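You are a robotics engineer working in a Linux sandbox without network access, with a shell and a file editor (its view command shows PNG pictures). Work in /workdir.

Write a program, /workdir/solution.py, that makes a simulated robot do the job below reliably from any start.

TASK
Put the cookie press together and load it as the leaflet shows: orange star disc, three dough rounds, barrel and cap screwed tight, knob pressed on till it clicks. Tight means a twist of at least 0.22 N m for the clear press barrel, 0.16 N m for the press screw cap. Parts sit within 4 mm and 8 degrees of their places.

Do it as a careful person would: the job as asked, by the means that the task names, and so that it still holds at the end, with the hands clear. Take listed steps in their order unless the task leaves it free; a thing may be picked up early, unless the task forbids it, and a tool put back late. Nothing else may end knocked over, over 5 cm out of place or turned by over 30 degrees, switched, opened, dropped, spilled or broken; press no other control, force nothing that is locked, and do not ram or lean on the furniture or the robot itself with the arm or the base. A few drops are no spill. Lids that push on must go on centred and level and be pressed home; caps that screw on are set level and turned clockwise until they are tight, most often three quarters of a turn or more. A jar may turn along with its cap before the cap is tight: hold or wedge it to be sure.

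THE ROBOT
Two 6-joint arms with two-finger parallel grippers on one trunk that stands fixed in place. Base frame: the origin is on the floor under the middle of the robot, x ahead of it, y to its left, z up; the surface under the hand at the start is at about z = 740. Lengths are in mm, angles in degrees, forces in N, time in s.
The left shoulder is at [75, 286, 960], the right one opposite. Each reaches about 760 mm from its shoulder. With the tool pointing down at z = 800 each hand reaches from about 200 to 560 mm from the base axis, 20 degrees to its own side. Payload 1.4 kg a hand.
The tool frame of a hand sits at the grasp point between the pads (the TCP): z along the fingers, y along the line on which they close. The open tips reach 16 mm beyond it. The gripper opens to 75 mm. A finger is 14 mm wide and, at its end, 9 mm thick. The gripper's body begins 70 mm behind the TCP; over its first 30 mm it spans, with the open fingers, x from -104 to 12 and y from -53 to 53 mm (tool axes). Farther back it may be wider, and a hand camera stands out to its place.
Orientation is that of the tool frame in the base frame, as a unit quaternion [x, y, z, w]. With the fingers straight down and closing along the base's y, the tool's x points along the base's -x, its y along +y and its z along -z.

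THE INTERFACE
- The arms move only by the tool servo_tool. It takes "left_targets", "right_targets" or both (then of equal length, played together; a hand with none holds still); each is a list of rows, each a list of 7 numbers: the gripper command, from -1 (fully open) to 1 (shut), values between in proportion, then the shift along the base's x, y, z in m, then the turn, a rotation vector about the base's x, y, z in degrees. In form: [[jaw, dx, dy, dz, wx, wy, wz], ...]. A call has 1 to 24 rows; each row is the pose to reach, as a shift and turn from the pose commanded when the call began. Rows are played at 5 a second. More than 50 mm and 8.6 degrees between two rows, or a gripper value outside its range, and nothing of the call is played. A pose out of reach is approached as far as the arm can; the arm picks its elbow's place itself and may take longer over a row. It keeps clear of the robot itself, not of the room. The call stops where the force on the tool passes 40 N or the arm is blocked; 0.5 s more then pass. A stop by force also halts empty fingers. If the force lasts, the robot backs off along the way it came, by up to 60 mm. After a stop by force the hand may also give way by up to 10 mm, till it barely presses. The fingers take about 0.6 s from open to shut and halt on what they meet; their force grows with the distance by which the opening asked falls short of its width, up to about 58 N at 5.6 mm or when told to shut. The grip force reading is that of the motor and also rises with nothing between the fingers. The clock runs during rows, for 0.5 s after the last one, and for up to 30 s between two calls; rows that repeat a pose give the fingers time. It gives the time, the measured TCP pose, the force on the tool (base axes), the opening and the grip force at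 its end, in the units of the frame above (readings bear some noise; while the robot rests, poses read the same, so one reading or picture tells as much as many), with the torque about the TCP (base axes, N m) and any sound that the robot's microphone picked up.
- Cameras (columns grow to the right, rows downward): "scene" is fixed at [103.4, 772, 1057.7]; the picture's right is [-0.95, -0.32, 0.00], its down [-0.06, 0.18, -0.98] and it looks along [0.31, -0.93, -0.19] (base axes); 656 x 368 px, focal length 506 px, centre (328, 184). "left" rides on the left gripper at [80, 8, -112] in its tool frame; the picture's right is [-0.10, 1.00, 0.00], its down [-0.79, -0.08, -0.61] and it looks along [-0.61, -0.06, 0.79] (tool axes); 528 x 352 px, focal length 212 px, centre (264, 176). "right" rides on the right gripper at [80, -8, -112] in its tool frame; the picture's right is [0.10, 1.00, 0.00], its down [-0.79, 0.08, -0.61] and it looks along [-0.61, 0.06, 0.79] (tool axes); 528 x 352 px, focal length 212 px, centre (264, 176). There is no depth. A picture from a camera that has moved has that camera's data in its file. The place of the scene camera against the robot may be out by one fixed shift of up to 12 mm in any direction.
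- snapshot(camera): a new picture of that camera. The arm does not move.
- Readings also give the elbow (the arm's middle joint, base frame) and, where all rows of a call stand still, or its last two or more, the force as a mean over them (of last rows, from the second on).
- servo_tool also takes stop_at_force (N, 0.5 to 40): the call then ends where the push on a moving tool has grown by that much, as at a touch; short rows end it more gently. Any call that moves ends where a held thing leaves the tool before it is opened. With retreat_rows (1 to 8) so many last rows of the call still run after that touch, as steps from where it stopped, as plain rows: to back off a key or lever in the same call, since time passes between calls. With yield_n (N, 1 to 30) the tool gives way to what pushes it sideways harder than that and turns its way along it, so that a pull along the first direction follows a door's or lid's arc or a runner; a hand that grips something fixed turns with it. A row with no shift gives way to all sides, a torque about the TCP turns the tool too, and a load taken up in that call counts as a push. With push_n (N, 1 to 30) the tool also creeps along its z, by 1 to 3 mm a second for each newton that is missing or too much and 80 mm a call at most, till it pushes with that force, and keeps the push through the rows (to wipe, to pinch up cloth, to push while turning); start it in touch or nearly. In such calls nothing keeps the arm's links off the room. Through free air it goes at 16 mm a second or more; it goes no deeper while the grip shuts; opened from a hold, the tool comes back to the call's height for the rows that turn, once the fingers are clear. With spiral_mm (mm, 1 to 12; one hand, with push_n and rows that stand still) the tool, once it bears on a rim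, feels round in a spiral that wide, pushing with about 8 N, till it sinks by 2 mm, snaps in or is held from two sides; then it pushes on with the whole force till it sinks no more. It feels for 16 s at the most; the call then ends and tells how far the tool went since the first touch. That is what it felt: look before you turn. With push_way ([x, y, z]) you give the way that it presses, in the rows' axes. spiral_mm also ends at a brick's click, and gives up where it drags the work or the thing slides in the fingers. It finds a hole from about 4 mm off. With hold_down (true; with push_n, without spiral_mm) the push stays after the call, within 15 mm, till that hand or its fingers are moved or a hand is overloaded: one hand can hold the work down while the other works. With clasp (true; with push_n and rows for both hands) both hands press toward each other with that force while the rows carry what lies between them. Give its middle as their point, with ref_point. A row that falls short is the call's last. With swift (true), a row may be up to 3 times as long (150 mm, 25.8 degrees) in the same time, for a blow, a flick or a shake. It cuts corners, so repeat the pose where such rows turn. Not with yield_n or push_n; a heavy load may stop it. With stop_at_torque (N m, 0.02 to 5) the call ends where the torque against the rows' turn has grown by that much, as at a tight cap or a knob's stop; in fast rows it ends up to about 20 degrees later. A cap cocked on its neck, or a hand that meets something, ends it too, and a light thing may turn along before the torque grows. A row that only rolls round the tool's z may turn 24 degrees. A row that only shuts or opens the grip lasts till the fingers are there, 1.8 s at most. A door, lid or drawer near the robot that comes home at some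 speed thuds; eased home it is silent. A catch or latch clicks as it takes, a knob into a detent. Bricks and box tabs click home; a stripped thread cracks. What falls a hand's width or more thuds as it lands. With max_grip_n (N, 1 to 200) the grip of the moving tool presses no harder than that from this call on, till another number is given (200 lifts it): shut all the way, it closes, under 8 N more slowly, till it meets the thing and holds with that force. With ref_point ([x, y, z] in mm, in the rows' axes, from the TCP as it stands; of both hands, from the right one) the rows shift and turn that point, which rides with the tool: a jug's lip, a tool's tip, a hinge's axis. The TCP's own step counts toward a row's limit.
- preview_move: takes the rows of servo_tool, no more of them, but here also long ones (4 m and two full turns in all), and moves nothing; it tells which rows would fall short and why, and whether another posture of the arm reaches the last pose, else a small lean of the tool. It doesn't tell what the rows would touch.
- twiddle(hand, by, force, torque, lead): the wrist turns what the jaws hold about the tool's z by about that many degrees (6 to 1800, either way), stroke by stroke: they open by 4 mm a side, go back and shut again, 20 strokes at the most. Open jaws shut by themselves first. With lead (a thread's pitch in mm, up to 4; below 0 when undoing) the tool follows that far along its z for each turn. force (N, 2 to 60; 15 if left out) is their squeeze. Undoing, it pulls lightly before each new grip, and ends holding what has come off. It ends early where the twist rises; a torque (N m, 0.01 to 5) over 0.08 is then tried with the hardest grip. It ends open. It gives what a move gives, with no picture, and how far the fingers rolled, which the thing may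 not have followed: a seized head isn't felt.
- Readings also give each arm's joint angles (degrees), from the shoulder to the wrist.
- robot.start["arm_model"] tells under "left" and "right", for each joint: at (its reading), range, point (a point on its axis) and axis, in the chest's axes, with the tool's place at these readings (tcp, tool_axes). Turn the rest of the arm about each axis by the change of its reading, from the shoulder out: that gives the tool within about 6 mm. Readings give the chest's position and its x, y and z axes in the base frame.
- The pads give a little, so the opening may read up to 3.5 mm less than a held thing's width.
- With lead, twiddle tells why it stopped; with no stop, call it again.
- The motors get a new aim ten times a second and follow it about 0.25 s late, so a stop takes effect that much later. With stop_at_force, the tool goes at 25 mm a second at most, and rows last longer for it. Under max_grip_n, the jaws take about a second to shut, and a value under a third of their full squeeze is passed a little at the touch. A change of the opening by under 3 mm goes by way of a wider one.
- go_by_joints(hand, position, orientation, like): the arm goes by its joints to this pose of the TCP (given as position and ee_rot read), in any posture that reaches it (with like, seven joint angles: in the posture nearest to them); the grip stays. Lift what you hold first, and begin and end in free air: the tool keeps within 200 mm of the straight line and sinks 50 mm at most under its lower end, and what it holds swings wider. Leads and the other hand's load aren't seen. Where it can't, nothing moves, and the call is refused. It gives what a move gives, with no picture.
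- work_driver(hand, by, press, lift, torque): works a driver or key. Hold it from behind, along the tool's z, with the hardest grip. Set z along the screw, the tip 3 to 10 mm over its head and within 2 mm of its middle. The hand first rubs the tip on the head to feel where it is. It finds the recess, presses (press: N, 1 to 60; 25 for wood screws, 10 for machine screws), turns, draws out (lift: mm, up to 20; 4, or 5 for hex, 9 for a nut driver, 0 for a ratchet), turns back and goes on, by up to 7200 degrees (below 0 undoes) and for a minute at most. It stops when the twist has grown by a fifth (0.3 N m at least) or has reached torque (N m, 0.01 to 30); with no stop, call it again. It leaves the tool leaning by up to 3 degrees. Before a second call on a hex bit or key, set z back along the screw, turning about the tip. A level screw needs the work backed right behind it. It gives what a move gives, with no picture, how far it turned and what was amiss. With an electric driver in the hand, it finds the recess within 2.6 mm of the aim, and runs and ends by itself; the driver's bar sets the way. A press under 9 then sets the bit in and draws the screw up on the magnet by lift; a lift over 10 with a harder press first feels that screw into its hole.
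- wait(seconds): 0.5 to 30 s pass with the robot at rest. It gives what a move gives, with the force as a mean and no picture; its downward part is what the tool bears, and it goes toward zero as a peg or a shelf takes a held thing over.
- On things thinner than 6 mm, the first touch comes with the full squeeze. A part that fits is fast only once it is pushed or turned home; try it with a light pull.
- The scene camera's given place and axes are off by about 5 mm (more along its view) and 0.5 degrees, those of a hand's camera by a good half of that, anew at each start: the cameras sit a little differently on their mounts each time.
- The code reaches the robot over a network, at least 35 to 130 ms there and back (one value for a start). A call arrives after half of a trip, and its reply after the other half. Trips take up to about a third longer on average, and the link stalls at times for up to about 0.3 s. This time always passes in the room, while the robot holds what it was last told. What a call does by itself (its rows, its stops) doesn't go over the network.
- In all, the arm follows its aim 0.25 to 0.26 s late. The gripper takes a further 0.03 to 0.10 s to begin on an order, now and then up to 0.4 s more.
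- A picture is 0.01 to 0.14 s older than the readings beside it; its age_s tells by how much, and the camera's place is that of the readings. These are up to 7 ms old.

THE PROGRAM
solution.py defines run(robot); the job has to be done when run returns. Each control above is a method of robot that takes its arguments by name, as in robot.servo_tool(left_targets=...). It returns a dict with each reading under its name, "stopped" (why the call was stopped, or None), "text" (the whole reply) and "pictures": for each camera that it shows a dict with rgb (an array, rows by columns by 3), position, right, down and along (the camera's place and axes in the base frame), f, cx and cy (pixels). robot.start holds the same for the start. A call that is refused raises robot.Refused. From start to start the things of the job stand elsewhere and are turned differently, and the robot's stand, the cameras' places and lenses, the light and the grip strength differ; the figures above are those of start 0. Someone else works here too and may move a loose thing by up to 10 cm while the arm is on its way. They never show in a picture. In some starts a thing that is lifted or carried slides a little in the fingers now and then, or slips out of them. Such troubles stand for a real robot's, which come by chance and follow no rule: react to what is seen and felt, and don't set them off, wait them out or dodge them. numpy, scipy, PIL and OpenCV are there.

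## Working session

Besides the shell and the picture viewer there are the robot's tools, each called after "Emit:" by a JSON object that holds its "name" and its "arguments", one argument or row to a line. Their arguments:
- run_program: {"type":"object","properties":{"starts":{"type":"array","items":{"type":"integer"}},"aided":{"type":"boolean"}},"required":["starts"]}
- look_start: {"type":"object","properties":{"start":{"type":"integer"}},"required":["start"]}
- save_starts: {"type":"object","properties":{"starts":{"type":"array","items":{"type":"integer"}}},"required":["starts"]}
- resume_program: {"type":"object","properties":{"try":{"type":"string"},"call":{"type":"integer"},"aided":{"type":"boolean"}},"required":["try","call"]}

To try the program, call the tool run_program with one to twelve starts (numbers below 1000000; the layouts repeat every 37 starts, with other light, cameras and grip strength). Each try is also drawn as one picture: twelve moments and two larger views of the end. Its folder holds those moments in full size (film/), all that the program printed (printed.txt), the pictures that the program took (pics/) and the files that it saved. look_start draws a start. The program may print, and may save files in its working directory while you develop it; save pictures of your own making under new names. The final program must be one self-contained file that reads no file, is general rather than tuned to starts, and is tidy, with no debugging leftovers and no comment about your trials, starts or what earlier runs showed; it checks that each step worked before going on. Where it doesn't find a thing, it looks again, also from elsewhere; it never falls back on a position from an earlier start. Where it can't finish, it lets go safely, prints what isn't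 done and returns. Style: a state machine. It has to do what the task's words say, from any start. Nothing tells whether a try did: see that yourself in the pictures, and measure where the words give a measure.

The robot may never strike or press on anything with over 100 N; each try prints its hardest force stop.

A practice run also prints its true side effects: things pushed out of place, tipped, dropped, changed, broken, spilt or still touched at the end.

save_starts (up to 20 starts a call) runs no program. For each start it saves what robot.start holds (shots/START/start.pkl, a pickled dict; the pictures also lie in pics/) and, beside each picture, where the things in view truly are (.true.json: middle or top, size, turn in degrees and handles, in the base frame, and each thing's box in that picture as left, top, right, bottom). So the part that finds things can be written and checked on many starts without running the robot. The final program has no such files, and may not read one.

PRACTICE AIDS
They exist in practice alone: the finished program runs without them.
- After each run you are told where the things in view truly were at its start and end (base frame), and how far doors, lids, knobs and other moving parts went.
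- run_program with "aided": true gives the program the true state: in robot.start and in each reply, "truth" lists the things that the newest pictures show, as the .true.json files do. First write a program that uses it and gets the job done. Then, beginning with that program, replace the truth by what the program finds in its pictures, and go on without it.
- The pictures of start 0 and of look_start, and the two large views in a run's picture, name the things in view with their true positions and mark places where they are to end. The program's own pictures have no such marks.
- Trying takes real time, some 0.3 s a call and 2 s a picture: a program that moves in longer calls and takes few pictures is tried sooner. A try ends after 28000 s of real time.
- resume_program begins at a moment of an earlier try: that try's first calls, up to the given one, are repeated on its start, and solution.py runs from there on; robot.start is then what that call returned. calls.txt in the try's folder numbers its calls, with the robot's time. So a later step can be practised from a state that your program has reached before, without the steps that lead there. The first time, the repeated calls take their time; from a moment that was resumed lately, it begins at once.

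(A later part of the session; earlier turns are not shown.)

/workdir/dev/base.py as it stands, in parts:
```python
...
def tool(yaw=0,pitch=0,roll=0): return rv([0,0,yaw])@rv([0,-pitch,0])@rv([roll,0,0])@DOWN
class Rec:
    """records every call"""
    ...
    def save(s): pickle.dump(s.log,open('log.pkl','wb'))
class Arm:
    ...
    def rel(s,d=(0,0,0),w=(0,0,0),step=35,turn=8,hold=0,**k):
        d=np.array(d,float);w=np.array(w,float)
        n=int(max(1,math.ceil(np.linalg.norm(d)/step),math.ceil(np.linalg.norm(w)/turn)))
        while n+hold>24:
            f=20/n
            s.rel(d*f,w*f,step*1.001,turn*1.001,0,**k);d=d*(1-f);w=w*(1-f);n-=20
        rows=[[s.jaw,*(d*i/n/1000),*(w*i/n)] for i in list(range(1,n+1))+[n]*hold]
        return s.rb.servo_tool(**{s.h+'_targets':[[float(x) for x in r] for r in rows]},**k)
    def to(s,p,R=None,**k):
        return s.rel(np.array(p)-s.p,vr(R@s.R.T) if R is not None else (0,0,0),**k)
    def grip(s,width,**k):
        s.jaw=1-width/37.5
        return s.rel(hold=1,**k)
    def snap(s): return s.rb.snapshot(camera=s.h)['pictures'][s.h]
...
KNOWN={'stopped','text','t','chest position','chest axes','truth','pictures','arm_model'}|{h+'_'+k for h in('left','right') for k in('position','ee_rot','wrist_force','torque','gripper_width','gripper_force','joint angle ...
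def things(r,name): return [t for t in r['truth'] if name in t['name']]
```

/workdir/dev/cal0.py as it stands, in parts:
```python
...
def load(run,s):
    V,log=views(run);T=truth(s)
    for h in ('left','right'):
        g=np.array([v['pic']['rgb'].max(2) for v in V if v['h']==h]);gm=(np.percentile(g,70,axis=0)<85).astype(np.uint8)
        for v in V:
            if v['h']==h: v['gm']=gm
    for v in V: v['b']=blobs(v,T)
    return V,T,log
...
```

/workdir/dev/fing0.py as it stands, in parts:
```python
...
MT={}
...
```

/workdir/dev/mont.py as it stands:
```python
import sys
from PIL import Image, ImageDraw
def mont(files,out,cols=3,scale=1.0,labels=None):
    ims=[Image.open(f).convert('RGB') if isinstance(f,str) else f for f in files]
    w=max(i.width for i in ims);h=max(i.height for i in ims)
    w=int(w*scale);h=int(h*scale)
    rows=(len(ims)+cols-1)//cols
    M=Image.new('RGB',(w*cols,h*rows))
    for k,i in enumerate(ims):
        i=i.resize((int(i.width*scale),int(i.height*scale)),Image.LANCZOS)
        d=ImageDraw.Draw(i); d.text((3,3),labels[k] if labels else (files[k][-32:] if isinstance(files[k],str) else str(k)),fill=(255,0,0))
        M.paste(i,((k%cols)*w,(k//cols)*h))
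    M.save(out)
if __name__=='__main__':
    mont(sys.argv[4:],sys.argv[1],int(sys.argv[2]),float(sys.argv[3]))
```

```bash
cd /workdir && cat > dev/kin.py <<'E'
import math
import numpy as np
from scipy.spatial.transform import Rotation

UP = np.array([0.0, 0.0, 1.0])
DOWN = np.diag([-1.0, 1.0, -1.0])


def turn(vector):
    """Rotation matrix of a rotation vector in degrees."""
    x, y, z = np.radians(vector)
    angle = math.sqrt(x * x + y * y + z * z)
    cross = np.array([[0, -z, y], [z, 0, -x], [-y, x, 0]])
    if angle < 1e-9:
        return np.eye(3) + cross
    return np.eye(3) + math.sin(angle) / angle * cross + (1 - math.cos(angle)) / angle**2 * cross @ cross


def turn_of(matrix):
    return Rotation.from_matrix(matrix).as_rotvec(degrees=True)


def attitude(yaw, pitch=0.0):
    return turn([0, 0, yaw]) @ turn([0, -pitch, 0]) @ DOWN


class Kinematics:
    LOW = np.array([-148.0, -88, 2, -88, 2, -118])
    HIGH = np.array([173.0, 118, 175, 88, 178, 118])
    UPPER, FORE, FORE_UP, WRIST, HAND, HAND_OUT = 264.0, 245.0, 60.0, 74.05, 166.3, 44.05
    SPREAD = np.array([6, 6, 4, 0.6, 0.6, 0.1] + [0.8, 1, 1, 1.5, 1.5, 1.5] + [0.04, 0.12, 0.25])
    USUAL = np.array([0.0] * 12 + [0.04, 0.05, 0.45])

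    def __init__(self, side):
        self.side = side
        self.base = np.array([60.0, 300.0 * side, 960.0])
        self.errors = self.USUAL.copy()

    def chain(self, q):
        s = self.side
        r1 = turn([0, 0, -s * q[0]])
        shoulder = self.base + r1[:, 0] * 20
        elbow = shoulder + r1 @ turn([0, q[1], 0])[:, 2] * self.UPPER
        fore = r1 @ turn([0, q[1] + q[2] - 90, 0])
        wrist = elbow + fore @ [self.FORE, 0, self.FORE_UP]
        link = fore @ turn([0, q[3], 0])
        knuckle = wrist + link[:, 0] * self.WRIST
        hand = link @ turn([0, 0, s * (q[4] - 90)]) @ turn([-s * q[5], 0, 0])
        axes = np.column_stack([-hand[:, 2], hand[:, 1], hand[:, 0]])
        tcp = knuckle + axes @ [self.HAND_OUT, 0, self.HAND]
        return tcp, axes, (shoulder, elbow, wrist, knuckle)

    def joints(self, tcp, axes):
        s = self.side
        knuckle = tcp - axes @ [self.HAND_OUT, 0, self.HAND] - self.base
        bearing = math.degrees(math.atan2(knuckle[1], knuckle[0]))
        back = turn([0, 0, -bearing])
        along = back @ axes[:, 2]
        swing = math.degrees(math.asin(np.clip(along[1], -1, 1)))
        pitch = math.atan2(-along[2], along[0])
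        out = math.hypot(knuckle[0], knuckle[1]) - 20 - self.WRIST * math.cos(pitch)
        up = knuckle[2] + self.WRIST * math.sin(pitch)
        span, fore = math.hypot(out, up), math.hypot(self.FORE, self.FORE_UP)
        if not 60 < span < self.UPPER + fore:
            return None
        lift = math.acos((self.UPPER**2 + span**2 - fore**2) / (2 * self.UPPER * span))
        upper = math.atan2(out, up) - lift
        lower = math.atan2(self.FORE_UP, self.FORE) - math.atan2(
            up - self.UPPER * math.cos(upper), out - self.UPPER * math.sin(upper))
        rest = (turn([0, math.degrees(pitch), 0]) @ turn([0, 0, swing])).T @ back @ axes[:, 1]
        return np.array([-s * bearing, math.degrees(upper), math.degrees(lower - upper) + 90,
                         math.degrees(pitch - lower), 90 + s * swing,
                         -s * math.degrees(math.atan2(rest[2], rest[1]))])

    def true_pose(self, q, errors=None):
        e = self.errors if errors is None else errors
        tcp, axes, (shoulder, elbow, wrist, knuckle) = self.chain(q)
        weights = [(14.0, (shoulder + elbow) / 2), (10.0, (elbow + wrist) / 2),
                   (6.0, knuckle), (9.0, knuckle + axes[:, 2] * 75)]
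        outward = (shoulder - self.base) / 20
        bent = q + e[6:12]
        for k, joint in enumerate((shoulder, elbow, wrist)):
            bent[k + 1] += e[12 + k] * sum(w * (at - joint) @ outward for w, at in weights[k:]) / 1000
        tcp, axes, _ = self.chain(bent)
        lean = turn(e[3:6])
        return self.base + e[:3] + lean @ (tcp - self.base), lean @ axes

    def solve(self, tcp, axes):
        """Joint readings at which the tool truly has this pose, or None."""
        aim, aim_axes = np.array(tcp, float), axes
        for _ in range(3):
            q = self.joints(aim, aim_axes)
            if q is None:
                return None
            got, got_axes = self.true_pose(q)
            aim, aim_axes = aim + tcp - got, axes @ got_axes.T @ aim_axes
        return self.joints(aim, aim_axes)

    def slack(self, q):
        return -90.0 if q is None else float(min((q - self.LOW).min(), (self.HIGH - q).min()))
E
cat > dev/fit2.py <<'E'
from fing0 import *
from kin import *
g,XM=pickle.load(open('/workdir/tmp/fing.pkl','rb'))
CAL={}
for run,s in (('005_start0',0),('005_start5',5)):
  V,X=pickle.load(open(f'/workdir/tmp/ba_{run}.pkl','rb'))
  for hi,h in enumerate(('left','right')):
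    K=Kinematics(1-2*hi);W=[v for v in V if v['h']==h and v['n']>20]
    e=[]
    for v in W:
        q=v['q'][[0,1,3,4,5,6]];p,R,_=K.chain(q);v['qq']=K.joints(v['p'],v['R']);e.append(np.r_[p-v['p'],vr(R@v['R'].T),v['qq']-q])
    print(np.abs(e).max(0),np.mean(e,0)[:3])
    m=XM[2*s+hi];mp,mR=MT[h][0]+m[:3],rv(m[3:])@MT[h][1]
    def res(x):
        o=[]
        for v in W:
            p,R=K.true_pose(v['qq'],x);o+=[(p+R@mp-v['pt'])/.4,vr(R@mR@v['Rt'].T)/.08]
        return np.concatenate(o+[(x-K.USUAL)/K.SPREAD])
    r=least_squares(res,K.USUAL);print(h,r.x,r.fun[:-15].reshape(-1,6).std(0)*[.4,.4,.4,.08,.08,.08])
    CAL[s,h]=(r.x,mp,mR)
pickle.dump(CAL,open('/workdir/tmp/cal.pkl','wb'))
E
cd dev && time python3 fit2.py
```

```text
[0.42 0.49 0.5  0.1  0.17 0.12 0.08 0.24 0.36 0.24 0.12 0.11] [ 0.01 -0.04 -0.03]
left [ 6.95 -0.97 -1.74  0.31 -0.39  0.   -0.1   0.    0.53  1.58 -0.06 -0.87  0.03 -0.13  0.61] [0.54 0.44 0.56 0.09 0.17 0.11]
[0.57 0.44 0.64 0.15 0.15 0.15 0.08 0.33 0.63 0.41 0.15 0.08] [-0.04 -0.06 -0.12]
right [-1.42  1.59  0.43  0.1  -0.99  0.    0.18  0.78 -0.   -0.84  0.78 -1.93  0.02  0.01  0.4 ] [0.47 0.52 0.36 0.1  0.07 0.11]
[0.59 0.51 0.61 0.14 0.13 0.15 0.07 0.21 0.25 0.17 0.09 0.13] [-0.12  0.08 -0.2 ]
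left [ 6.36 -1.84 -1.13  0.11 -0.69  0.   -0.05  0.31  0.97  0.71  0.41 -1.45  0.03 -0.12  0.71] [0.46 0.6  0.35 0.09 0.09 0.08]
[0.37 0.52 0.74 0.13 0.1  0.08 0.07 0.28 0.53 0.25 0.11 0.1 ] [-0.02 -0.13 -0.08]
right [-3.78  2.54  0.5   0.13 -0.4   0.01  0.69  0.52 -0.13 -0.76  2.64  0.56  0.03 -0.08  0.43] [0.69 0.65 0.73 0.08 0.12 0.1 ]
real	0m13.533s
user	0m12.812s
sys	0m0.506s
```

```bash
cd /workdir && cat > dev/xarm.py <<'E'
from base import *
from kin import *
CAL=pickle.load(open('/workdir/tmp/cal.pkl','rb'))
class XArm(Arm):
    def __init__(s,rb,h,start=0):
        super().__init__(rb,h);s.K=Kinematics(1 if h=='left' else -1);s.K.errors,s.mp,s.mR=CAL[start,h]
        s.jaw=1 if rb.last[h+'_gripper_force']>5 else 1-s.w/37.5
        s.jaw=float(np.clip(s.jaw,-1,1))
    def true(s): return s.K.true_pose(s.K.joints(s.p,s.R))
    def go(s,p,R=None,fine=0,**k):
        if R is None: R=s.true()[1]
        q=s.K.solve(np.array(p,float),R);assert s.K.slack(q)>0,(p,q)
        a,A,_=s.K.chain(q);k.setdefault('hold',1);r=s.to(a,A,**k)
        for i in range(fine):
            if np.linalg.norm(a-s.p)<.5: break
            r=s.to(a,A,hold=1)
        return r
    def look(s,at,dist,yaw,pitch,u=(0,-60)):
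        R=tool(yaw,pitch);d=R@s.mR@np.array([u[0]/211.8,u[1]/211.8,1]);d/=np.linalg.norm(d)
        return np.array(at)-d*dist-R@s.mp,R
    def az(s,p): return math.degrees(math.atan2(p[1]-s.K.base[1],p[0]-60))
    def tell(s,tag=''):
        p,R=s.true();l=s.rb.last
        print(f"{len(s.rb.log)-1} t{l['t']} {tag} {s.h[0]} p{p} z{np.degrees(R[:2,2])} yaw{math.degrees(math.atan2(-R[0,1],R[1,1])):.1f} F{s.F} T{np.array2string(s.T,precision=2)} w{s.w} g{l[s.h+'_gripper_force']}",l['stopped'] or '',{k:v for k,v in l.items() if k not in KNOWN and 'allow' not in k} or '')
def tr(r,*names):
    print('   ',' | '.join(f"{t['name'].split()[-2][:4]}{t['name'].split()[-1][:3]} {[int(x) for x in t['centre']]} y{t['yaw']:.0f} t{t['tilt']} z{t['foot_top_z'][0]:.0f}-{t['foot_top_z'][1]:.0f}" for n in names for t in things(r,n)))
E
cat > solution.py <<'E'
import sys; sys.path.insert(0,'/workdir/dev')
from xarm import *
def run(robot):
    rb=Rec(robot);L=XArm(rb,'left');R=XArm(rb,'right')
    try:
        R.go([250,-480,960],tool(0))
        def shots(A,c,zc,views):
            for dist,dy,pitch in views:
                p,T=A.look([*c,zc],dist,A.az(c)+dy,pitch,(0,-110))
                try: A.go(p,T,hold=2)
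                except AssertionError as e: print('no',e);continue
                A.tell();A.snap()
            A.rel([0,0,60])
        L.go([280,130,900],tool(-30))
        shots(L,(335,92),760,[(125,0,0),(125,0,30)])
        shots(L,(364,168),755,[(125,0,0),(125,0,30),(130,0,42)])
        shots(L,(264,-4),755,[(135,0,-10),(135,0,10),(135,0,35)])
        L.go([300,60,900],tool(-40))
        # small-step behaviour
        for d in ([1,0,0],[1,0,0],[-1,0,0],[-1,0,0],[0,1,0],[0,1,0],[0,-1,0],[0,-1,0],[0,0,1],[0,0,1],[0,0,-1],[0,0,-1],[.4,0,0],[.4,0,0],[3,0,0],[-3,0,0],[0,0,0],[0,0,0]):
            p=L.p;L.rel(d,hold=1);print(d,L.p-p,L.F)
        L.go([250,480,960],tool(0))
        R.go([300,-250,930],tool(0))
        shots(R,(401,-227),835,[(125,0,0),(125,0,30),(125,0,55)])
        shots(R,(401,-227),770,[(190,0,20),(190,0,45)])
        R.go([430,-150,900],tool(20,20))
        shots(R,(539,-134),750,[(125,0,30)])
        shots(R,(548,-55),800,[(150,0,35),(150,0,50)])
        R.go([350,-150,930],tool(20,20))
    finally: rb.save()
E
```

```text
(no output)
```

Emit:
{"name": "run_program", "arguments": {
  "starts": [0],
  "aided": true
}}

```text
start 0: the program ran to its end; ended at 70 s after 64 calls; force stops 0; side effects: none; picture: runs/006_start0/film.png
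truly, at the start (base frame, mm): press foot ring middle [264.0, -4.0, 752.0], turned -59.0 degrees; orange star disc middle [335.0, 92.0, 760.0], turned -90.0 degrees; cocoa dough round middle [421.0, -8.0, 752.0], turned 149.0 degrees; vanilla dough round middle [561.0, 133.0, 752.0], turned -63.0 degrees; cocoa dough round middle [279.0, -217.0, 752.0], turned 153.0 degrees; press plunger middle [548.0, -55.0, 785.0], turned 136.0 degrees; clear press barrel middle [401.0, -227.0, 787.0], turned -16.0 degrees; press screw cap middle [539.0, -134.0, 748.0], turned -99.0 degrees; red press knob middle [364.0, 168.0, 754.0], turned 154.0 degrees; yellow flower disc middle [255.0, 92.0, 760.0], turned -90.0 degrees; small white board middle [363.0, -136.0, 743.0], turned -90.0 degrees; wooden disc rest middle [335.0, 92.0, 749.0], turned -90.0 degrees; blue clover disc middle [415.0, 91.0, 760.0], turned -90.0 degrees; clear square lid middle [333.0, -422.0, 760.0], turned -90.0 degrees; brown carton middle [288.0, 364.0, 754.0], turned -86.0 degrees; yellow carton middle [398.0, 364.0, 754.0], turned -95.0 degrees
truly, at the end (base frame, mm): press foot ring middle [264.0, -4.0, 752.0], turned -59.0 degrees; orange star disc middle [338.0, 93.0, 760.0], turned -90.0 degrees; cocoa dough round middle [421.0, -8.0, 752.0], turned 149.0 degrees; vanilla dough round middle [561.0, 133.0, 752.0], turned -63.0 degrees; cocoa dough round middle [279.0, -217.0, 752.0], turned 153.0 degrees; press plunger middle [549.0, -53.0, 785.0], turned 136.0 degrees; clear press barrel middle [401.0, -227.0, 787.0], turned -16.0 degrees; press screw cap middle [539.0, -134.0, 748.0], turned -99.0 degrees; red press knob middle [364.0, 168.0, 754.0], turned 154.0 degrees; small white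 board middle [363.0, -136.0, 743.0], turned -90.0 degrees; brown carton middle [288.0, 364.0, 754.0], turned -86.0 degrees; pink cookie mailer right inner wall middle [350.0, 473.0, 741.0], turned to -0.0 degrees (shut 90.0, open 0.0); pink cookie mailer right outer wall middle [350.0, 536.0, 741.0], turned to -0.0 degrees (shut 90.0, open 0.0); yellow carton middle [398.0, 364.0, 754.0], turned -95.0 degrees; pink cookie mailer right back ear middle [429.0, 547.0, 741.0], turned to 0.0 degrees (shut 90.0, open 0.0); pink cookie mailer middle [350.0, 659.0, 741.0], turned -90.0 degrees
truly, parts that move: pink cookie mailer right lid wing turns from 90 (shut) to 0 (open) degrees: 0 at the start, 0 to 0 on the way, 0 at the end; pink cookie mailer right inner wall turns from 90 (shut) to 0 (open) degrees: -0 at the start, -0 to -0 on the way, -0 at the end; pink cookie mailer right outer wall turns from 90 (shut) to 0 (open) degrees: -0 at the start, -0 to -0 on the way, -0 at the end; pink cookie mailer right back ear turns from 90 (shut) to 0 (open) degrees: 0 at the start, 0 to 0 on the way, 0 at the end
3 t6.3  l p[378.9  53.9 777.5] z[ 0.6 -0.2] yaw-36.8 F[-1.3  0.9  3.5] T[ 0.08 -0.05  0.01] w75.2 g0.1  
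5 t8.2  l p[371.7  57.6 787.2] z[ 22.3 -17. ] yaw-37.4 F[ 1.5 -0.6  0.6] T[0.09 0.06 0.03] w75.2 g0.1  
8 t11.2  l p[418.1 130.9 776.3] z[ 0.4 -2.1] yaw-23.7 F[-2.3  0.3  4.2] T[-0.16  0.07 -0.02] w75.2 g0.1  
10 t13.0  l p[405.1 151.6 780.3] z[25.7 -9.4] yaw-22.5 F[ 0.9 -1.5 -0.1] T[-0.02 -0.01 -0.01] w75.2 g0.0  
12 t14.4  l p[396.  151.2 805.3] z[ 35.3 -15. ] yaw-23.3 F[ 1.6  0.  -0.9] T[0.01 0.04 0.03] w75.2 g0.1  
15 t18.0  l p[294.3 -59.2 769.1] z[-5.   7.9] yaw-55.9 F[-0.9  1.7 -0.5] T[ 0.03 -0.05  0.03] w75.2 g0.1  
17 t19.7  l p[291.2 -53.2 778.9] z[ 4.9 -8.1] yaw-56.2 F[ 0.9 -1.1 -1. ] T[0.02 0.05 0.03] w75.2 g0.1  
19 t21.5  l p[280.  -36.1 804.3] z[ 18.5 -27.2] yaw-56.0 F[ 0.7 -1.  -1.1] T[0.01 0.   0.04] w75.2 g0.1  
[1, 0, 0] [ 1.2  0.  -0.2] [-0.7  0.4  0. ]
[1, 0, 0] [ 0.9 -0.9 -0.4] [-1.6  0.8  0.1]
[-1, 0, 0] [0. 0. 0.] [-1.9  1.5 -0.4]
[-1, 0, 0] [-0.3  0.5 -0.8] [ 0.7 -0.4  0.7]
[0, 1, 0] [0. 0. 0.] [-0.3 -0.3 -0.7]
[0, 1, 0] [ 0.   0.5 -0.2] [-0.4 -1.1  0. ]
[0, -1, 0] [-0.3 -0.2 -0.1] [ 0.3 -0.7 -0.1]
[0, -1, 0] [0. 0. 0.] [1.3 0.1 0.9]
[0, 0, 1] [0. 0. 0.] [0.3 0.3 0.2]
[0, 0, 1] [-0.4 -0.2  0.3] [-0.4 -0.3 -0.8]
[0, 0, -1] [ 0.2 -0.3 -0.1] [-0.3  0.   0. ]
[0, 0, -1] [0.7 0.  0. ] [ 1.7 -1.  -0.8]
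[0.4, 0, 0] [-0.1 -0.3 -0.2] [-0.1 -0.3 -0.5]
[0.4, 0, 0] [0.4 0.5 0. ] [ 0.2 -0.2  0.4]
[3, 0, 0] [ 2.4 -0.4  1. ] [-1.   0.9 -0.8]
[-3, 0, 0] [-2.6  0.9 -2.2] [ 1.5 -0.8  1.8]
[0, 0, 0] [0.2 0.2 0.2] [0.7 0.1 0.7]
[0, 0, 0] [0.  0.1 0. ] [ 1.5 -0.2  0.8]
43 t49.4  r p[ 461.2 -210.4  847.1] z[0.4 0. ] yaw11.4 F[-0.9 -1.   0.3] T[ 0.01 -0.01 -0.01] w75.1 g0.1  
45 t51.2  r p[ 444.6 -211.8  869. ] z[27.6  6.1] yaw12.4 F[ 1.8 -0.3  0.3] T[0.   0.01 0.01] w75.1 g0.0  
47 t53.0  r p[ 424.9 -217.1  890.8] z[45.8  9.6] yaw11.9 F[0.8 0.5 0.6] T[ 0.    0.   -0.04] w75.1 g0.1  
50 t56.0  r p[ 420.5 -218.1  858.4] z[19.8  4.2] yaw12.2 F[-1.5  0.6  0.3] T[-0.02  0.01 -0.01] w75.1 g0.1  
52 t57.9  r p[ 382.1 -228.3  856.5] z[39.4  8.4] yaw12.0 F[ 2.  -0.2  0.3] T[-0.01 -0.02  0.04] w75.1 g0.1  
56 t62.6  r p[ 584.6 -109.2  795.8] z[27.7 10.2] yaw19.5 F[-5.3 -0.8  1.8] T[0.06 0.   0.  ] w75.1 g0.1  
59 t65.2  r p[570.3 -42.6 860.4] z[29.5 14.4] yaw26.1 F[-0.6 -0.7 -0.6] T[0.01 0.01 0.05] w75.1 g0.0  
61 t66.7  r p[554.5 -47.5 865.1] z[39.2 19.8] yaw26.8 F[ 1.9  1.  -0.5] T[ 0.   -0.01 -0.05] w75.1 g0.0
```

```bash
cd /workdir && python3 - <<'E'
import sys,glob; sys.path.insert(0,'dev')
from mont import *
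fs=sorted(glob.glob('runs/006_start0/pics/*.png'))[3:]
ims=[Image.open(f).convert('RGB').crop((184,0,344,170)) for f in fs]
mont(ims,'tmp/m.png',6,2.2,[f[-14:] for f in fs])
E
```

```text
(no output)
```

View /workdir/tmp/m.png

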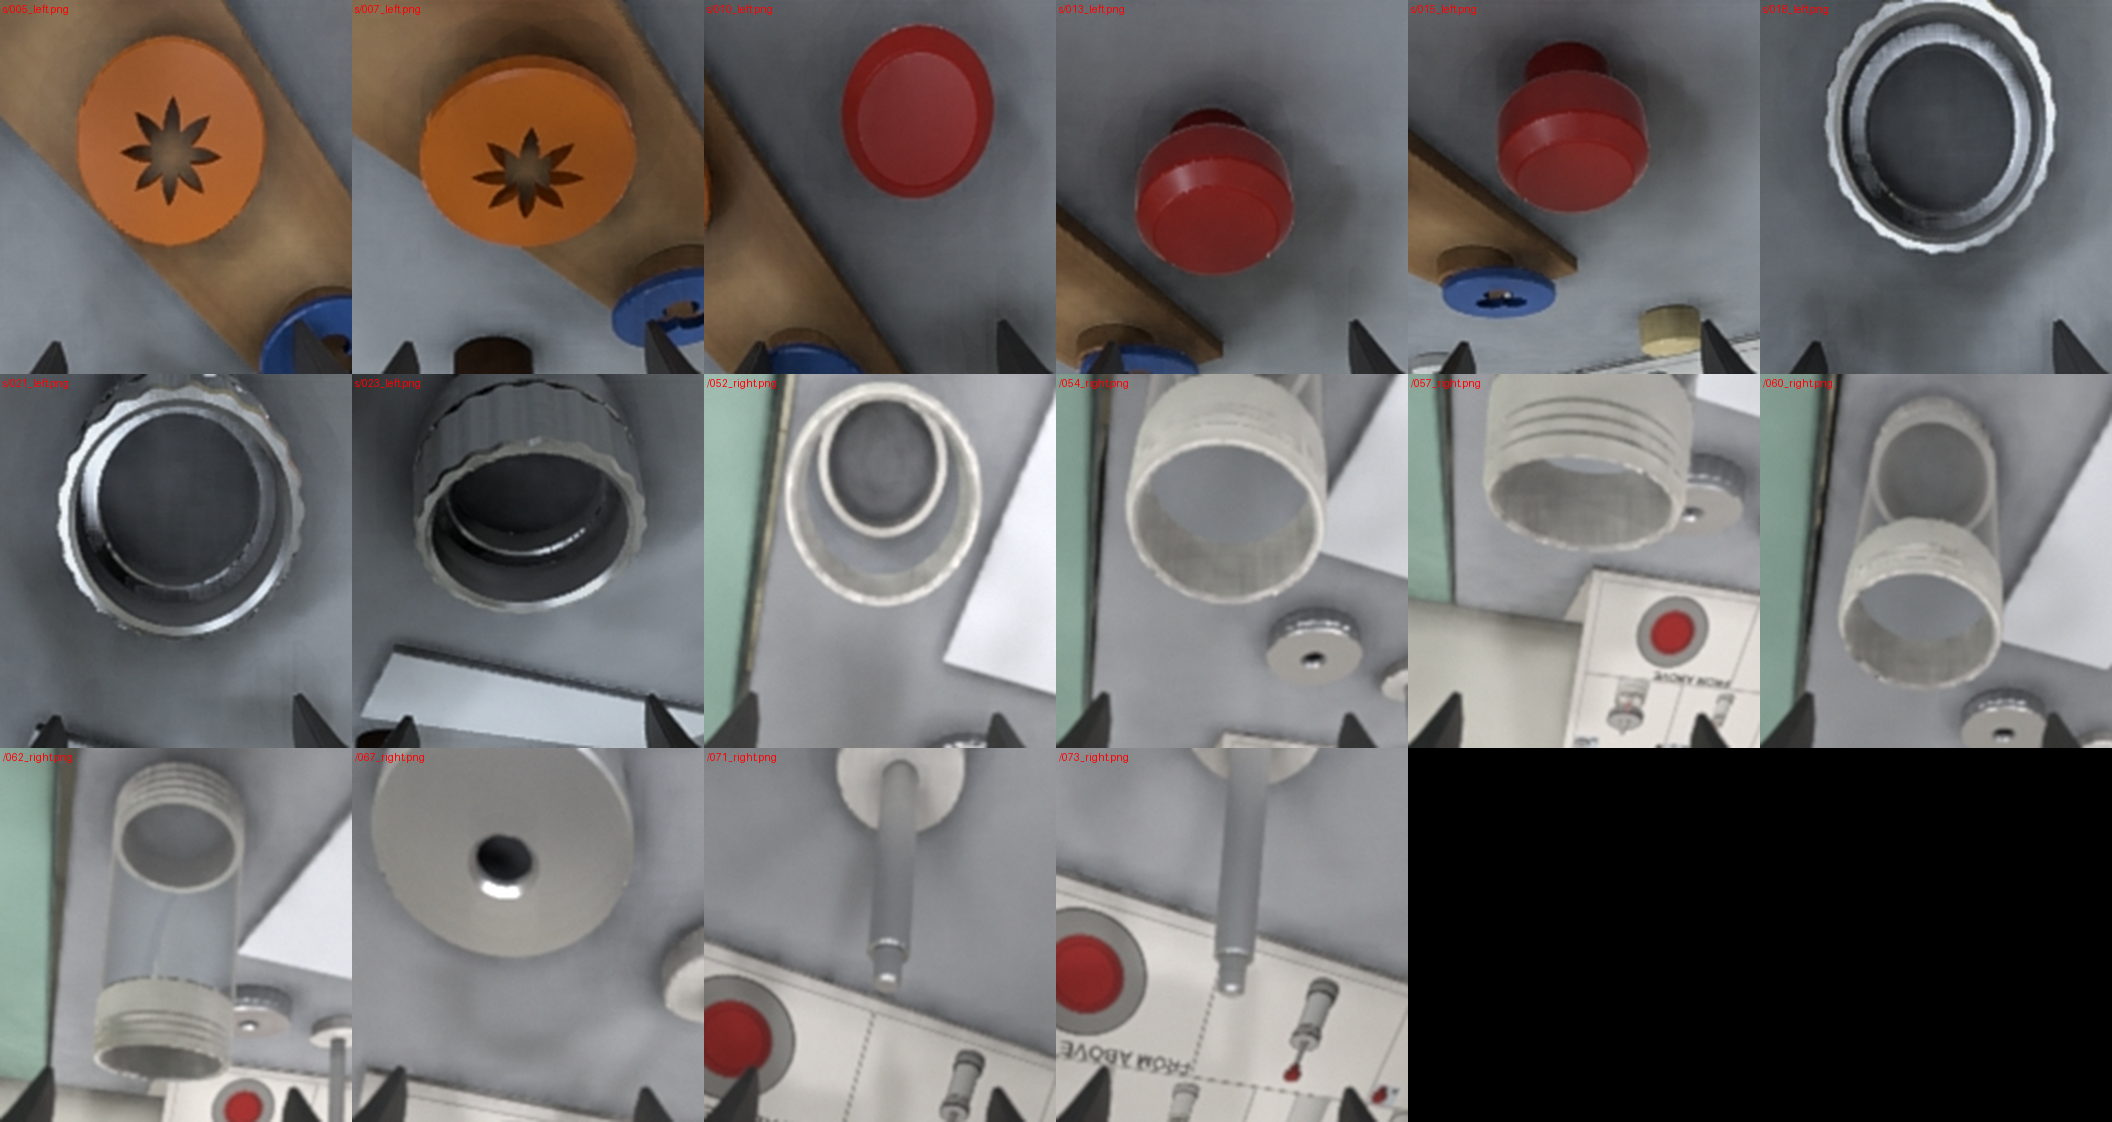

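```bash
cd /workdir && cat > solution.py <<'E'
import sys; sys.path.insert(0,'/workdir/dev')
from xarm import *
def run(robot):
    rb=Rec(robot);L=XArm(rb,'left');R=XArm(rb,'right')
    try:
        R.go([250,-480,960],tool(0))
        c=(335,92);T=tool(0)
        L.go([*c,830],T);L.grip(62);L.go([*c,790],T,fine=2);L.go([*c,775.5],T,fine=2);L.tell('at disc');L.snap()
        L.grip(0,max_grip_n=25);L.tell('grip');tr(L.rb.snapshot(camera='left'),'orange')
        L.go([*c,810],T);L.tell();tr(L.rb.snapshot(camera='left'),'orange')
        c=(264,-4);T=tool(-30)
        L.go([*c,810],T,fine=1);L.go([*c,786],T,fine=3);L.tell('above ring');tr(L.rb.snapshot(camera='left'),'orange','ring')
        L.go([*c,780.5],T,fine=3);L.tell('in ring');tr(L.rb.snapshot(camera='left'),'orange','ring')
        L.grip(56);L.tell('open');L.rel([0,0,30]);tr(L.rb.snapshot(camera='left'),'orange','ring')
        L.grip(75);L.go([280,100,900],tool(0));L.go([300,300,930],tool(0))
        c=(401,-227);T=tool(12)
        R.go([*c,890],T);R.go([*c,828],T,fine=2);R.tell('at barrel');R.snap()
        R.grip(0);R.tell('grip');R.go([*c,880],T);R.tell();tr(R.rb.snapshot(camera='right'),'barrel')
        c=(264,-4);T=tool(55+60)
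        R.go([*c,880],T,fine=1);R.go([*c,857],T,fine=3);R.tell('above ring');tr(R.rb.snapshot(camera='right'),'barrel','ring')
        r=R.rel(hold=2,push_n=10,spiral_mm=4);R.tell('spiral');tr(R.rb.snapshot(camera='right'),'barrel','ring','orange')
        print(r['text'])
    finally: rb.save()
E
```

```text
(no output)
```

Emit:
{"name": "run_program", "arguments": {
  "starts": [0],
  "aided": true
}}

```text
start 0: the program ran to its end; ended at 66 s after 49 calls; force stops 0; side effects: press barrel is still touched; picture: runs/007_start0/film.png
truly, at the start (base frame, mm): press foot ring middle [264.0, -4.0, 752.0], turned -59.0 degrees; orange star disc middle [335.0, 92.0, 760.0], turned -90.0 degrees; cocoa dough round middle [421.0, -8.0, 752.0], turned 149.0 degrees; vanilla dough round middle [561.0, 133.0, 752.0], turned -63.0 degrees; cocoa dough round middle [279.0, -217.0, 752.0], turned 153.0 degrees; press plunger middle [548.0, -55.0, 785.0], turned 136.0 degrees; clear press barrel middle [401.0, -227.0, 787.0], turned -16.0 degrees; press screw cap middle [539.0, -134.0, 748.0], turned -99.0 degrees; red press knob middle [364.0, 168.0, 754.0], turned 154.0 degrees; yellow flower disc middle [255.0, 92.0, 760.0], turned -90.0 degrees; small white board middle [363.0, -136.0, 743.0], turned -90.0 degrees; wooden disc rest middle [335.0, 92.0, 749.0], turned -90.0 degrees; blue clover disc middle [415.0, 91.0, 760.0], turned -90.0 degrees; clear square lid middle [333.0, -422.0, 760.0], turned -90.0 degrees; brown carton middle [288.0, 364.0, 754.0], turned -86.0 degrees; yellow carton middle [398.0, 364.0, 754.0], turned -95.0 degrees
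truly, at the end (base frame, mm): press foot ring middle [264.0, -3.0, 752.0], turned -59.0 degrees; orange star disc middle [263.0, -4.0, 751.0], turned -120.0 degrees; cocoa dough round middle [421.0, -8.0, 752.0], turned 149.0 degrees; vanilla dough round middle [561.0, 133.0, 752.0], turned -63.0 degrees; cocoa dough round middle [279.0, -217.0, 752.0], turned 153.0 degrees; press plunger middle [548.0, -55.0, 785.0], turned 136.0 degrees; clear press barrel middle [263.0, 1.0, 811.0], turned 86.0 degrees; press screw cap middle [539.0, -134.0, 748.0], turned -99.0 degrees; red press knob middle [364.0, 168.0, 754.0], turned 154.0 degrees; yellow flower disc middle [255.0, 92.0, 760.0], turned -90.0 degrees; wooden disc rest middle [335.0, 92.0, 749.0], turned -90.0 degrees; brown carton middle [288.0, 364.0, 754.0], turned -86.0 degrees; small white board middle [363.0, -136.0, 743.0], turned -90.0 degrees; blue clover disc middle [415.0, 91.0, 760.0], turned -90.0 degrees; yellow carton middle [398.0, 364.0, 754.0], turned -95.0 degrees; pink cookie mailer right inner wall middle [350.0, 473.0, 741.0], turned to -0.0 degrees (shut 90.0, open 0.0)
truly, parts that move: pink cookie mailer right inner wall turns from 90 (shut) to 0 (open) degrees: -0 at the start, -0 to -0 on the way, -0 at the end
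 yaw-0.1 F[ 0.9  1.1 -1.2] T[-0.02 -0.03 -0.01] w46.6 g21.0  
    stardis [333, 93, 792] y-90 t1 z789-795
20 t20.9 above ring l p[264.   -3.6 784. ] z[-0.1 -0. ] yaw-29.8 F[-0.5 -1.1  0.6] T[ 0.02  0.01 -0.02] w46.6 g20.0  
    stardis [263, -4, 770] y-120 t1 z767-773 | footrin [264, -4, 752] y-59 t0 z740-764
25 t24.8 in ring l p[263.4  -3.9 780.1] z[-0.2 -0.1] yaw-30.3 F[0.5 0.5 0.4] T[-0.02  0.02 -0.01] w46.6 g20.5  
    stardis [263, -4, 766] y-120 t1 z763-769 | footrin [264, -4, 752] y-59 t0 z740-764
27 t26.1 open l p[263.1  -4.1 780.1] z[-0.2  0. ] yaw-30.4 F[-1.  -0.2  0.2] T[ 0.01  0.01 -0.02] w55.8 g0.2  
    stardis [263, -4, 750] y-120 t0 z748-753 | footrin [264, -4, 752] y-59 t0 z740-764
36 t37.4 at barrel r p[ 399.4 -225.9  827.2] z[-0.4 -0.2] yaw11.9 F[-0.4  0.  -0.5] T[0.01 0.   0.02] w75.1 g0.0  
38 t38.6 grip r p[ 400.1 -225.9  828. ] z[-0.3 -0.5] yaw11.8 F[-0.2 -1.4  0.4] T[ 0.02  0.06 -0.01] w46.7 g58.2  
39 t39.8  r p[ 402.7 -226.2  877. ] z[-0.   0.1] yaw11.9 F[4.7 1.2 0.1] T[-0.07  0.01 -0.06] w46.7 g57.7  
    presbar [404, -224, 837] y-16 t1 z789-884
46 t48.0 above ring r p[263.5  -5.  856.5] z[-0.2 -0.2] yaw115.0 F[ 0.1  0.2 -1.1] T[ 0.04 -0.01 -0.01] w46.7 g58.6  
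    presbar [261, -1, 815] y87 t0 z768-863 | footrin [264, -4, 752] y-59 t0 z740-764
48 t66.1 spiral r p[264.8  -2.1 851.6] z[0.7 0.4] yaw114.3 F[-0.7 -1.7  8.7] T[0.08 0.24 0.02] w46.7 g57.9  {'the right tool went since the first touch': [0.3, 0.2, -0.1]}
    presbar [263, 1, 811] y86 t1 z763-860 | footrin [264, -3, 752] y-59 t0 z740-764 | stardis [263, -4, 751] y-120 t0 z748-753
t: 66.1
left_position: [295.8, 302.9, 928.9]
left_ee_rot: [-0.01, 1.0, -0.001, 0.009]
left_wrist_force: [-0.4, 0.1, -1.2]
left_mean force: [-0.3, 0.04, -0.43]
left_torque: [-0.04, -0.02, -0.01]
left_gripper_width: 74.3
left_gripper_force: 0.1
left_joint angles: [-0.8, 1.9, 0.0, 114.2, 62.8, 89.9, 0.3]
left_elbow: [92.7, 297.6, 1222.4]
right_position: [261.3, -5.2, 853.1]
right_ee_rot: [0.83, -0.558, -0.01, -0.002]
right_wrist_force: [-0.7, -1.7, 8.7]
right_mean force: [-0.9, -0.79, 8.68]
right_torque: [0.08, 0.24, 0.02]
right_gripper_width: 46.7
right_gripper_force: 57.9
right_joint angles: [60.6, 29.1, 0.0, 97.2, 53.4, 88.9, -51.4]
right_elbow: [131.6, -173.6, 1188.4]
right joints allow a turn about the tool's z of: [180.0, -60.0]
the right tool went since the first touch: [0.3, 0.2, -0.1]
chest position: [-0.2, 0.2, 960.0]
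chest axes: [[1.0, 0.0, 0.0001], [0.0, 1.0, 0.0], [-0.0001, 0.0, 1.0]]
```

```bash
cd /workdir && head -8 runs/007_start0/printed.txt; python3 - <<'E'
import sys,glob; sys.path.insert(0,'dev')
from mont import *
fs=sorted(glob.glob('runs/007_start0/pics/*.png'))[3:]
ims=[Image.open(f).convert('RGB').crop((174,80,354,280)) for f in fs]
mont(ims,'tmp/m.png',5,2.2,[f[-14:] for f in fs])
E
```

```text
9 t11.3 at disc l p[334.6  92.2 774.1] z[-0.2  0.1] yaw-0.1 F[ 0.  -0.2 -0.2] T[ 0.01 -0.03  0.  ] w62.0 g0.1  
11 t13.2 grip l p[335.5  91.2 774.6] z[-0.1 -0.2] yaw-0.1 F[ 0.4 -0.5  0.9] T[ 0.01 -0.03  0.01] w46.6 g20.3  
    stardis [335, 91, 761] y-90 t1 z758-764
13 t14.4  l p[334.4  93.3 806.5] z[-0.4  0.4] yaw-0.1 F[ 0.9  1.1 -1.2] T[-0.02 -0.03 -0.01] w46.6 g21.0  
    stardis [333, 93, 792] y-90 t1 z789-795
20 t20.9 above ring l p[264.   -3.6 784. ] z[-0.1 -0. ] yaw-29.8 F[-0.5 -1.1  0.6] T[ 0.02  0.01 -0.02] w46.6 g20.0  
    stardis [263, -4, 770] y-120 t1 z767-773 | footrin [264, -4, 752] y-59 t0 z740-764
25 t24.8 in ring l p[263.4  -3.9 780.1] z[-0.2 -0.1] yaw-30.3 F[0.5 0.5 0.4] T[-0.02  0.02 -0.01] w46.6 g20.5  
```

View /workdir/tmp/m.png

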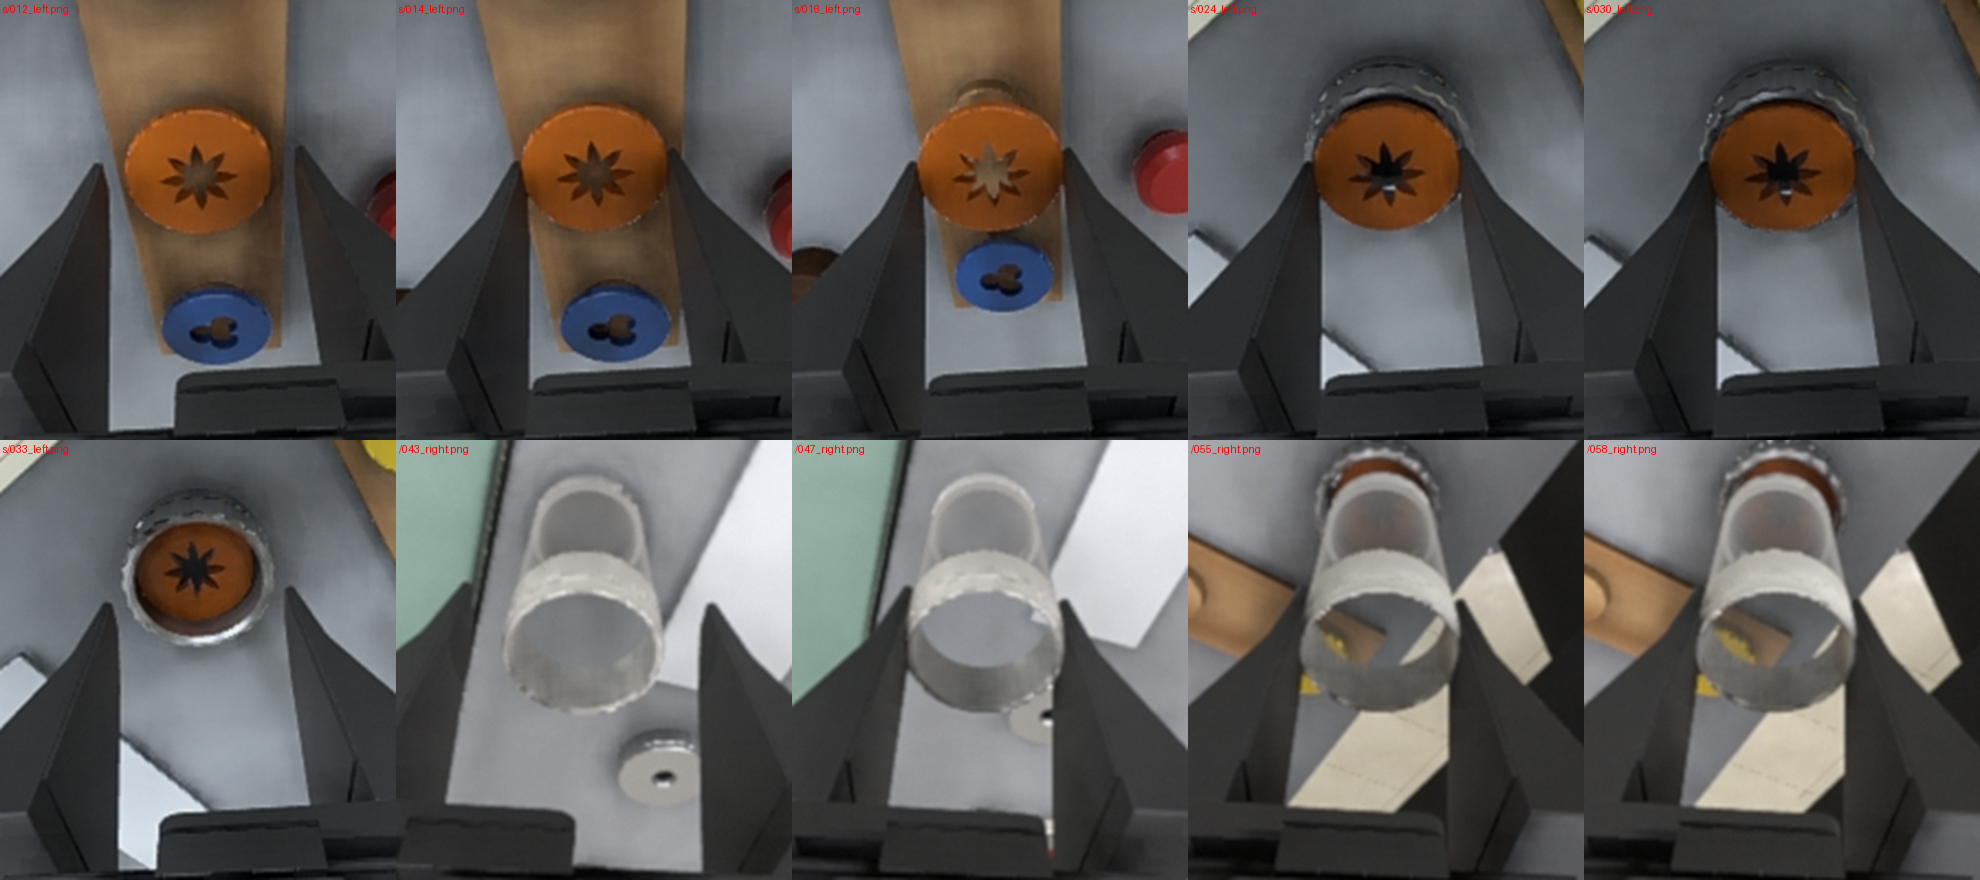

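```bash
cd /workdir && sed -n '44,50p' runs/007_start0/calls.txt; cat > solution.py <<'E'
import sys; sys.path.insert(0,'/workdir/dev')
from xarm import *
def run(robot):
    rb=Rec(robot);L=XArm(rb,'left');R=XArm(rb,'right')
    S=lambda:tr(rb.snapshot(camera='right'),'barrel','ring')
    try:
        T=tool(115)
        R.go([266.3,-8,856.5],T,fine=3);R.tell('above ring');S()
        r=R.rel(hold=2,push_n=8);R.tell('push');S()
        r=R.rel(hold=5,push_n=8);R.tell('push');S()
        for k in range(5):
            r=R.rel(w=[0,0,-30],turn=6,push_n=8);R.tell('turn');S()
    finally: rb.save()
E
```

```text
44 46.1 s servo_tool
45 47.1 s servo_tool
46 48.0 s servo_tool
47 48.1 s snapshot
48 66.1 s servo_tool
49 66.1 s snapshot
```

Emit:
{"name": "resume_program", "arguments": {
  "try": "007_start0",
  "call": 46,
  "aided": true
}}

```text
start 0: the program ran to its end; ended at 64 s after 19 calls; force stops 0; side effects: press barrel is still touched; picture: runs/008_start0/film.png
truly, at the start (base frame, mm): press foot ring middle [264.0, -4.0, 752.0], turned -59.0 degrees; orange star disc middle [335.0, 92.0, 760.0], turned -90.0 degrees; cocoa dough round middle [421.0, -8.0, 752.0], turned 149.0 degrees; vanilla dough round middle [561.0, 133.0, 752.0], turned -63.0 degrees; cocoa dough round middle [279.0, -217.0, 752.0], turned 153.0 degrees; press plunger middle [548.0, -55.0, 785.0], turned 136.0 degrees; clear press barrel middle [401.0, -227.0, 787.0], turned -16.0 degrees; press screw cap middle [539.0, -134.0, 748.0], turned -99.0 degrees; red press knob middle [364.0, 168.0, 754.0], turned 154.0 degrees; yellow flower disc middle [255.0, 92.0, 760.0], turned -90.0 degrees; small white board middle [363.0, -136.0, 743.0], turned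 -90.0 degrees; wooden disc rest middle [335.0, 92.0, 749.0], turned -90.0 degrees; blue clover disc middle [415.0, 91.0, 760.0], turned -90.0 degrees; clear square lid middle [333.0, -422.0, 760.0], turned -90.0 degrees; brown carton middle [288.0, 364.0, 754.0], turned -86.0 degrees; yellow carton middle [398.0, 364.0, 754.0], turned -95.0 degrees
truly, at the end (base frame, mm): press foot ring middle [266.0, -7.0, 753.0], turned -67.0 degrees; orange star disc middle [266.0, -7.0, 752.0], turned -128.0 degrees; cocoa dough round middle [421.0, -8.0, 752.0], turned 149.0 degrees; vanilla dough round middle [561.0, 133.0, 752.0], turned -63.0 degrees; cocoa dough round middle [279.0, -217.0, 752.0], turned 153.0 degrees; press plunger middle [548.0, -55.0, 785.0], turned 136.0 degrees; clear press barrel middle [263.0, -8.0, 805.0], turned -63.0 degrees; press screw cap middle [539.0, -134.0, 748.0], turned -99.0 degrees; red press knob middle [364.0, 168.0, 754.0], turned 154.0 degrees; yellow flower disc middle [255.0, 92.0, 760.0], turned -90.0 degrees; wooden disc rest middle [335.0, 92.0, 749.0], turned -90.0 degrees; brown carton middle [288.0, 364.0, 754.0], turned -86.0 degrees; small white board middle [363.0, -136.0, 743.0], turned -90.0 degrees; blue clover disc middle [415.0, 91.0, 760.0], turned -90.0 degrees; yellow carton middle [398.0, 364.0, 754.0], turned -95.0 degrees; pink cookie mailer right inner wall middle [350.0, 473.0, 741.0], turned to -0.0 degrees (shut 90.0, open 0.0)
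truly, parts that move: pink cookie mailer right inner wall turns from 90 (shut) to 0 (open) degrees: -0 at the start, -0 to -0 on the way, -0 at the end; pink cookie mailer right wall top turns from 90 (shut) to 0 (open) degrees: -0 at the start, -0 to -0 on the way, -0 at the end
4 t52.0 above ring r p[265.9  -8.1 856.9] z[-0.2  0.3] yaw114.9 F[-0.1 -0.4 -0.4] T[ 0.    0.01 -0.04] w47.0 g57.7  
    presbar [264, -5, 815] y87 t0 z768-863 | footrin [264, -4, 752] y-59 t0 z740-764
6 t53.3 push r p[266.9  -7.5 850. ] z[-0.   0.4] yaw114.8 F[-0.3  0.5  0.6] T[-0.07  0.02 -0.02] w47.0 g58.1  
    presbar [264, -4, 809] y87 t0 z761-856 | footrin [264, -4, 752] y-59 t0 z740-764
8 t55.2 push r p[266.3  -7.  846.1] z[0.  0.5] yaw114.8 F[0.1 0.7 7.1] T[-0.14  0.07 -0.02] w47.0 g57.8  
    presbar [264, -4, 805] y87 t0 z757-853 | footrin [264, -4, 752] y-59 t0 z740-764
10 t56.8 turn r p[265.5  -9.3 845.5] z[0.8 0.5] yaw85.8 F[-3.  -2.4  7.7] T[-0.1   0.22  0.04] w47.0 g57.8  
    presbar [265, -6, 805] y58 t1 z757-853 | footrin [265, -6, 752] y-63 t1 z740-765
12 t58.4 turn r p[263.9 -10.8 845.6] z[1.3 0.9] yaw55.6 F[-0.8 -1.1  9. ] T[-0.12  0.17  0.08] w47.0 g58.2  
    presbar [265, -8, 805] y28 t2 z757-853 | footrin [266, -7, 753] y-66 t2 z740-766
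14 t60.0 turn r p[262.8 -10.3 845.5] z[1.7 1. ] yaw25.6 F[-0.9 -0.1 10.3] T[-0.23  0.14  0.05] w47.0 g57.5  
    presbar [264, -8, 805] y-2 t2 z756-854 | footrin [266, -7, 753] y-66 t2 z740-766
16 t61.7 turn r p[261.   -8.8 845.6] z[2.2 0.9] yaw-4.1 F[ 0.3 -1.1 10.1] T[-0.22  0.16  0.1 ] w47.0 g58.2  
    presbar [264, -8, 805] y-32 t3 z756-854 | footrin [266, -8, 753] y-67 t3 z740-766
18 t63.5 turn r p[260.5  -7.1 845.3] z[2.2 0.4] yaw-34.3 F[-2.4 -2.7  9.3] T[-0.15  0.21  0.1 ] w47.0 g57.9  
    presbar [263, -8, 805] y-63 t3 z756-854 | footrin [266, -7, 753] y-67 t3 z740-767
```

```bash
cd /workdir && tail -3 runs/008_start0/calls.txt; cat > solution.py <<'E'
import sys; sys.path.insert(0,'/workdir/dev')
from xarm import *
def run(robot):
    rb=Rec(robot);L=XArm(rb,'left');R=XArm(rb,'right')
    def S(): 
        r=rb.last;tr(r,'barrel','ring');return things(r,'barrel')[0],things(r,'ring')[0]
    try:
        R.grip(62);R.tell('open');b,g=S()
        for k in range(7):
            c=np.array(b['centre'][:2])+[1,-1]
            R.go([*c,845],tool(70),fine=1,turn=8);R.grip(0);R.tell('grip');S()
            R.rel(hold=2,push_n=10)
            for j in range(2):
                r=R.rel(w=[0,0,-45],turn=8,push_n=10,stop_at_torque=0.3);R.tell('turn');S()
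            R.grip(62);b,g=S()
    finally: rb.save()
E
```

```text
63 61.7 s snapshot
64 63.5 s servo_tool
65 63.5 s snapshot
```

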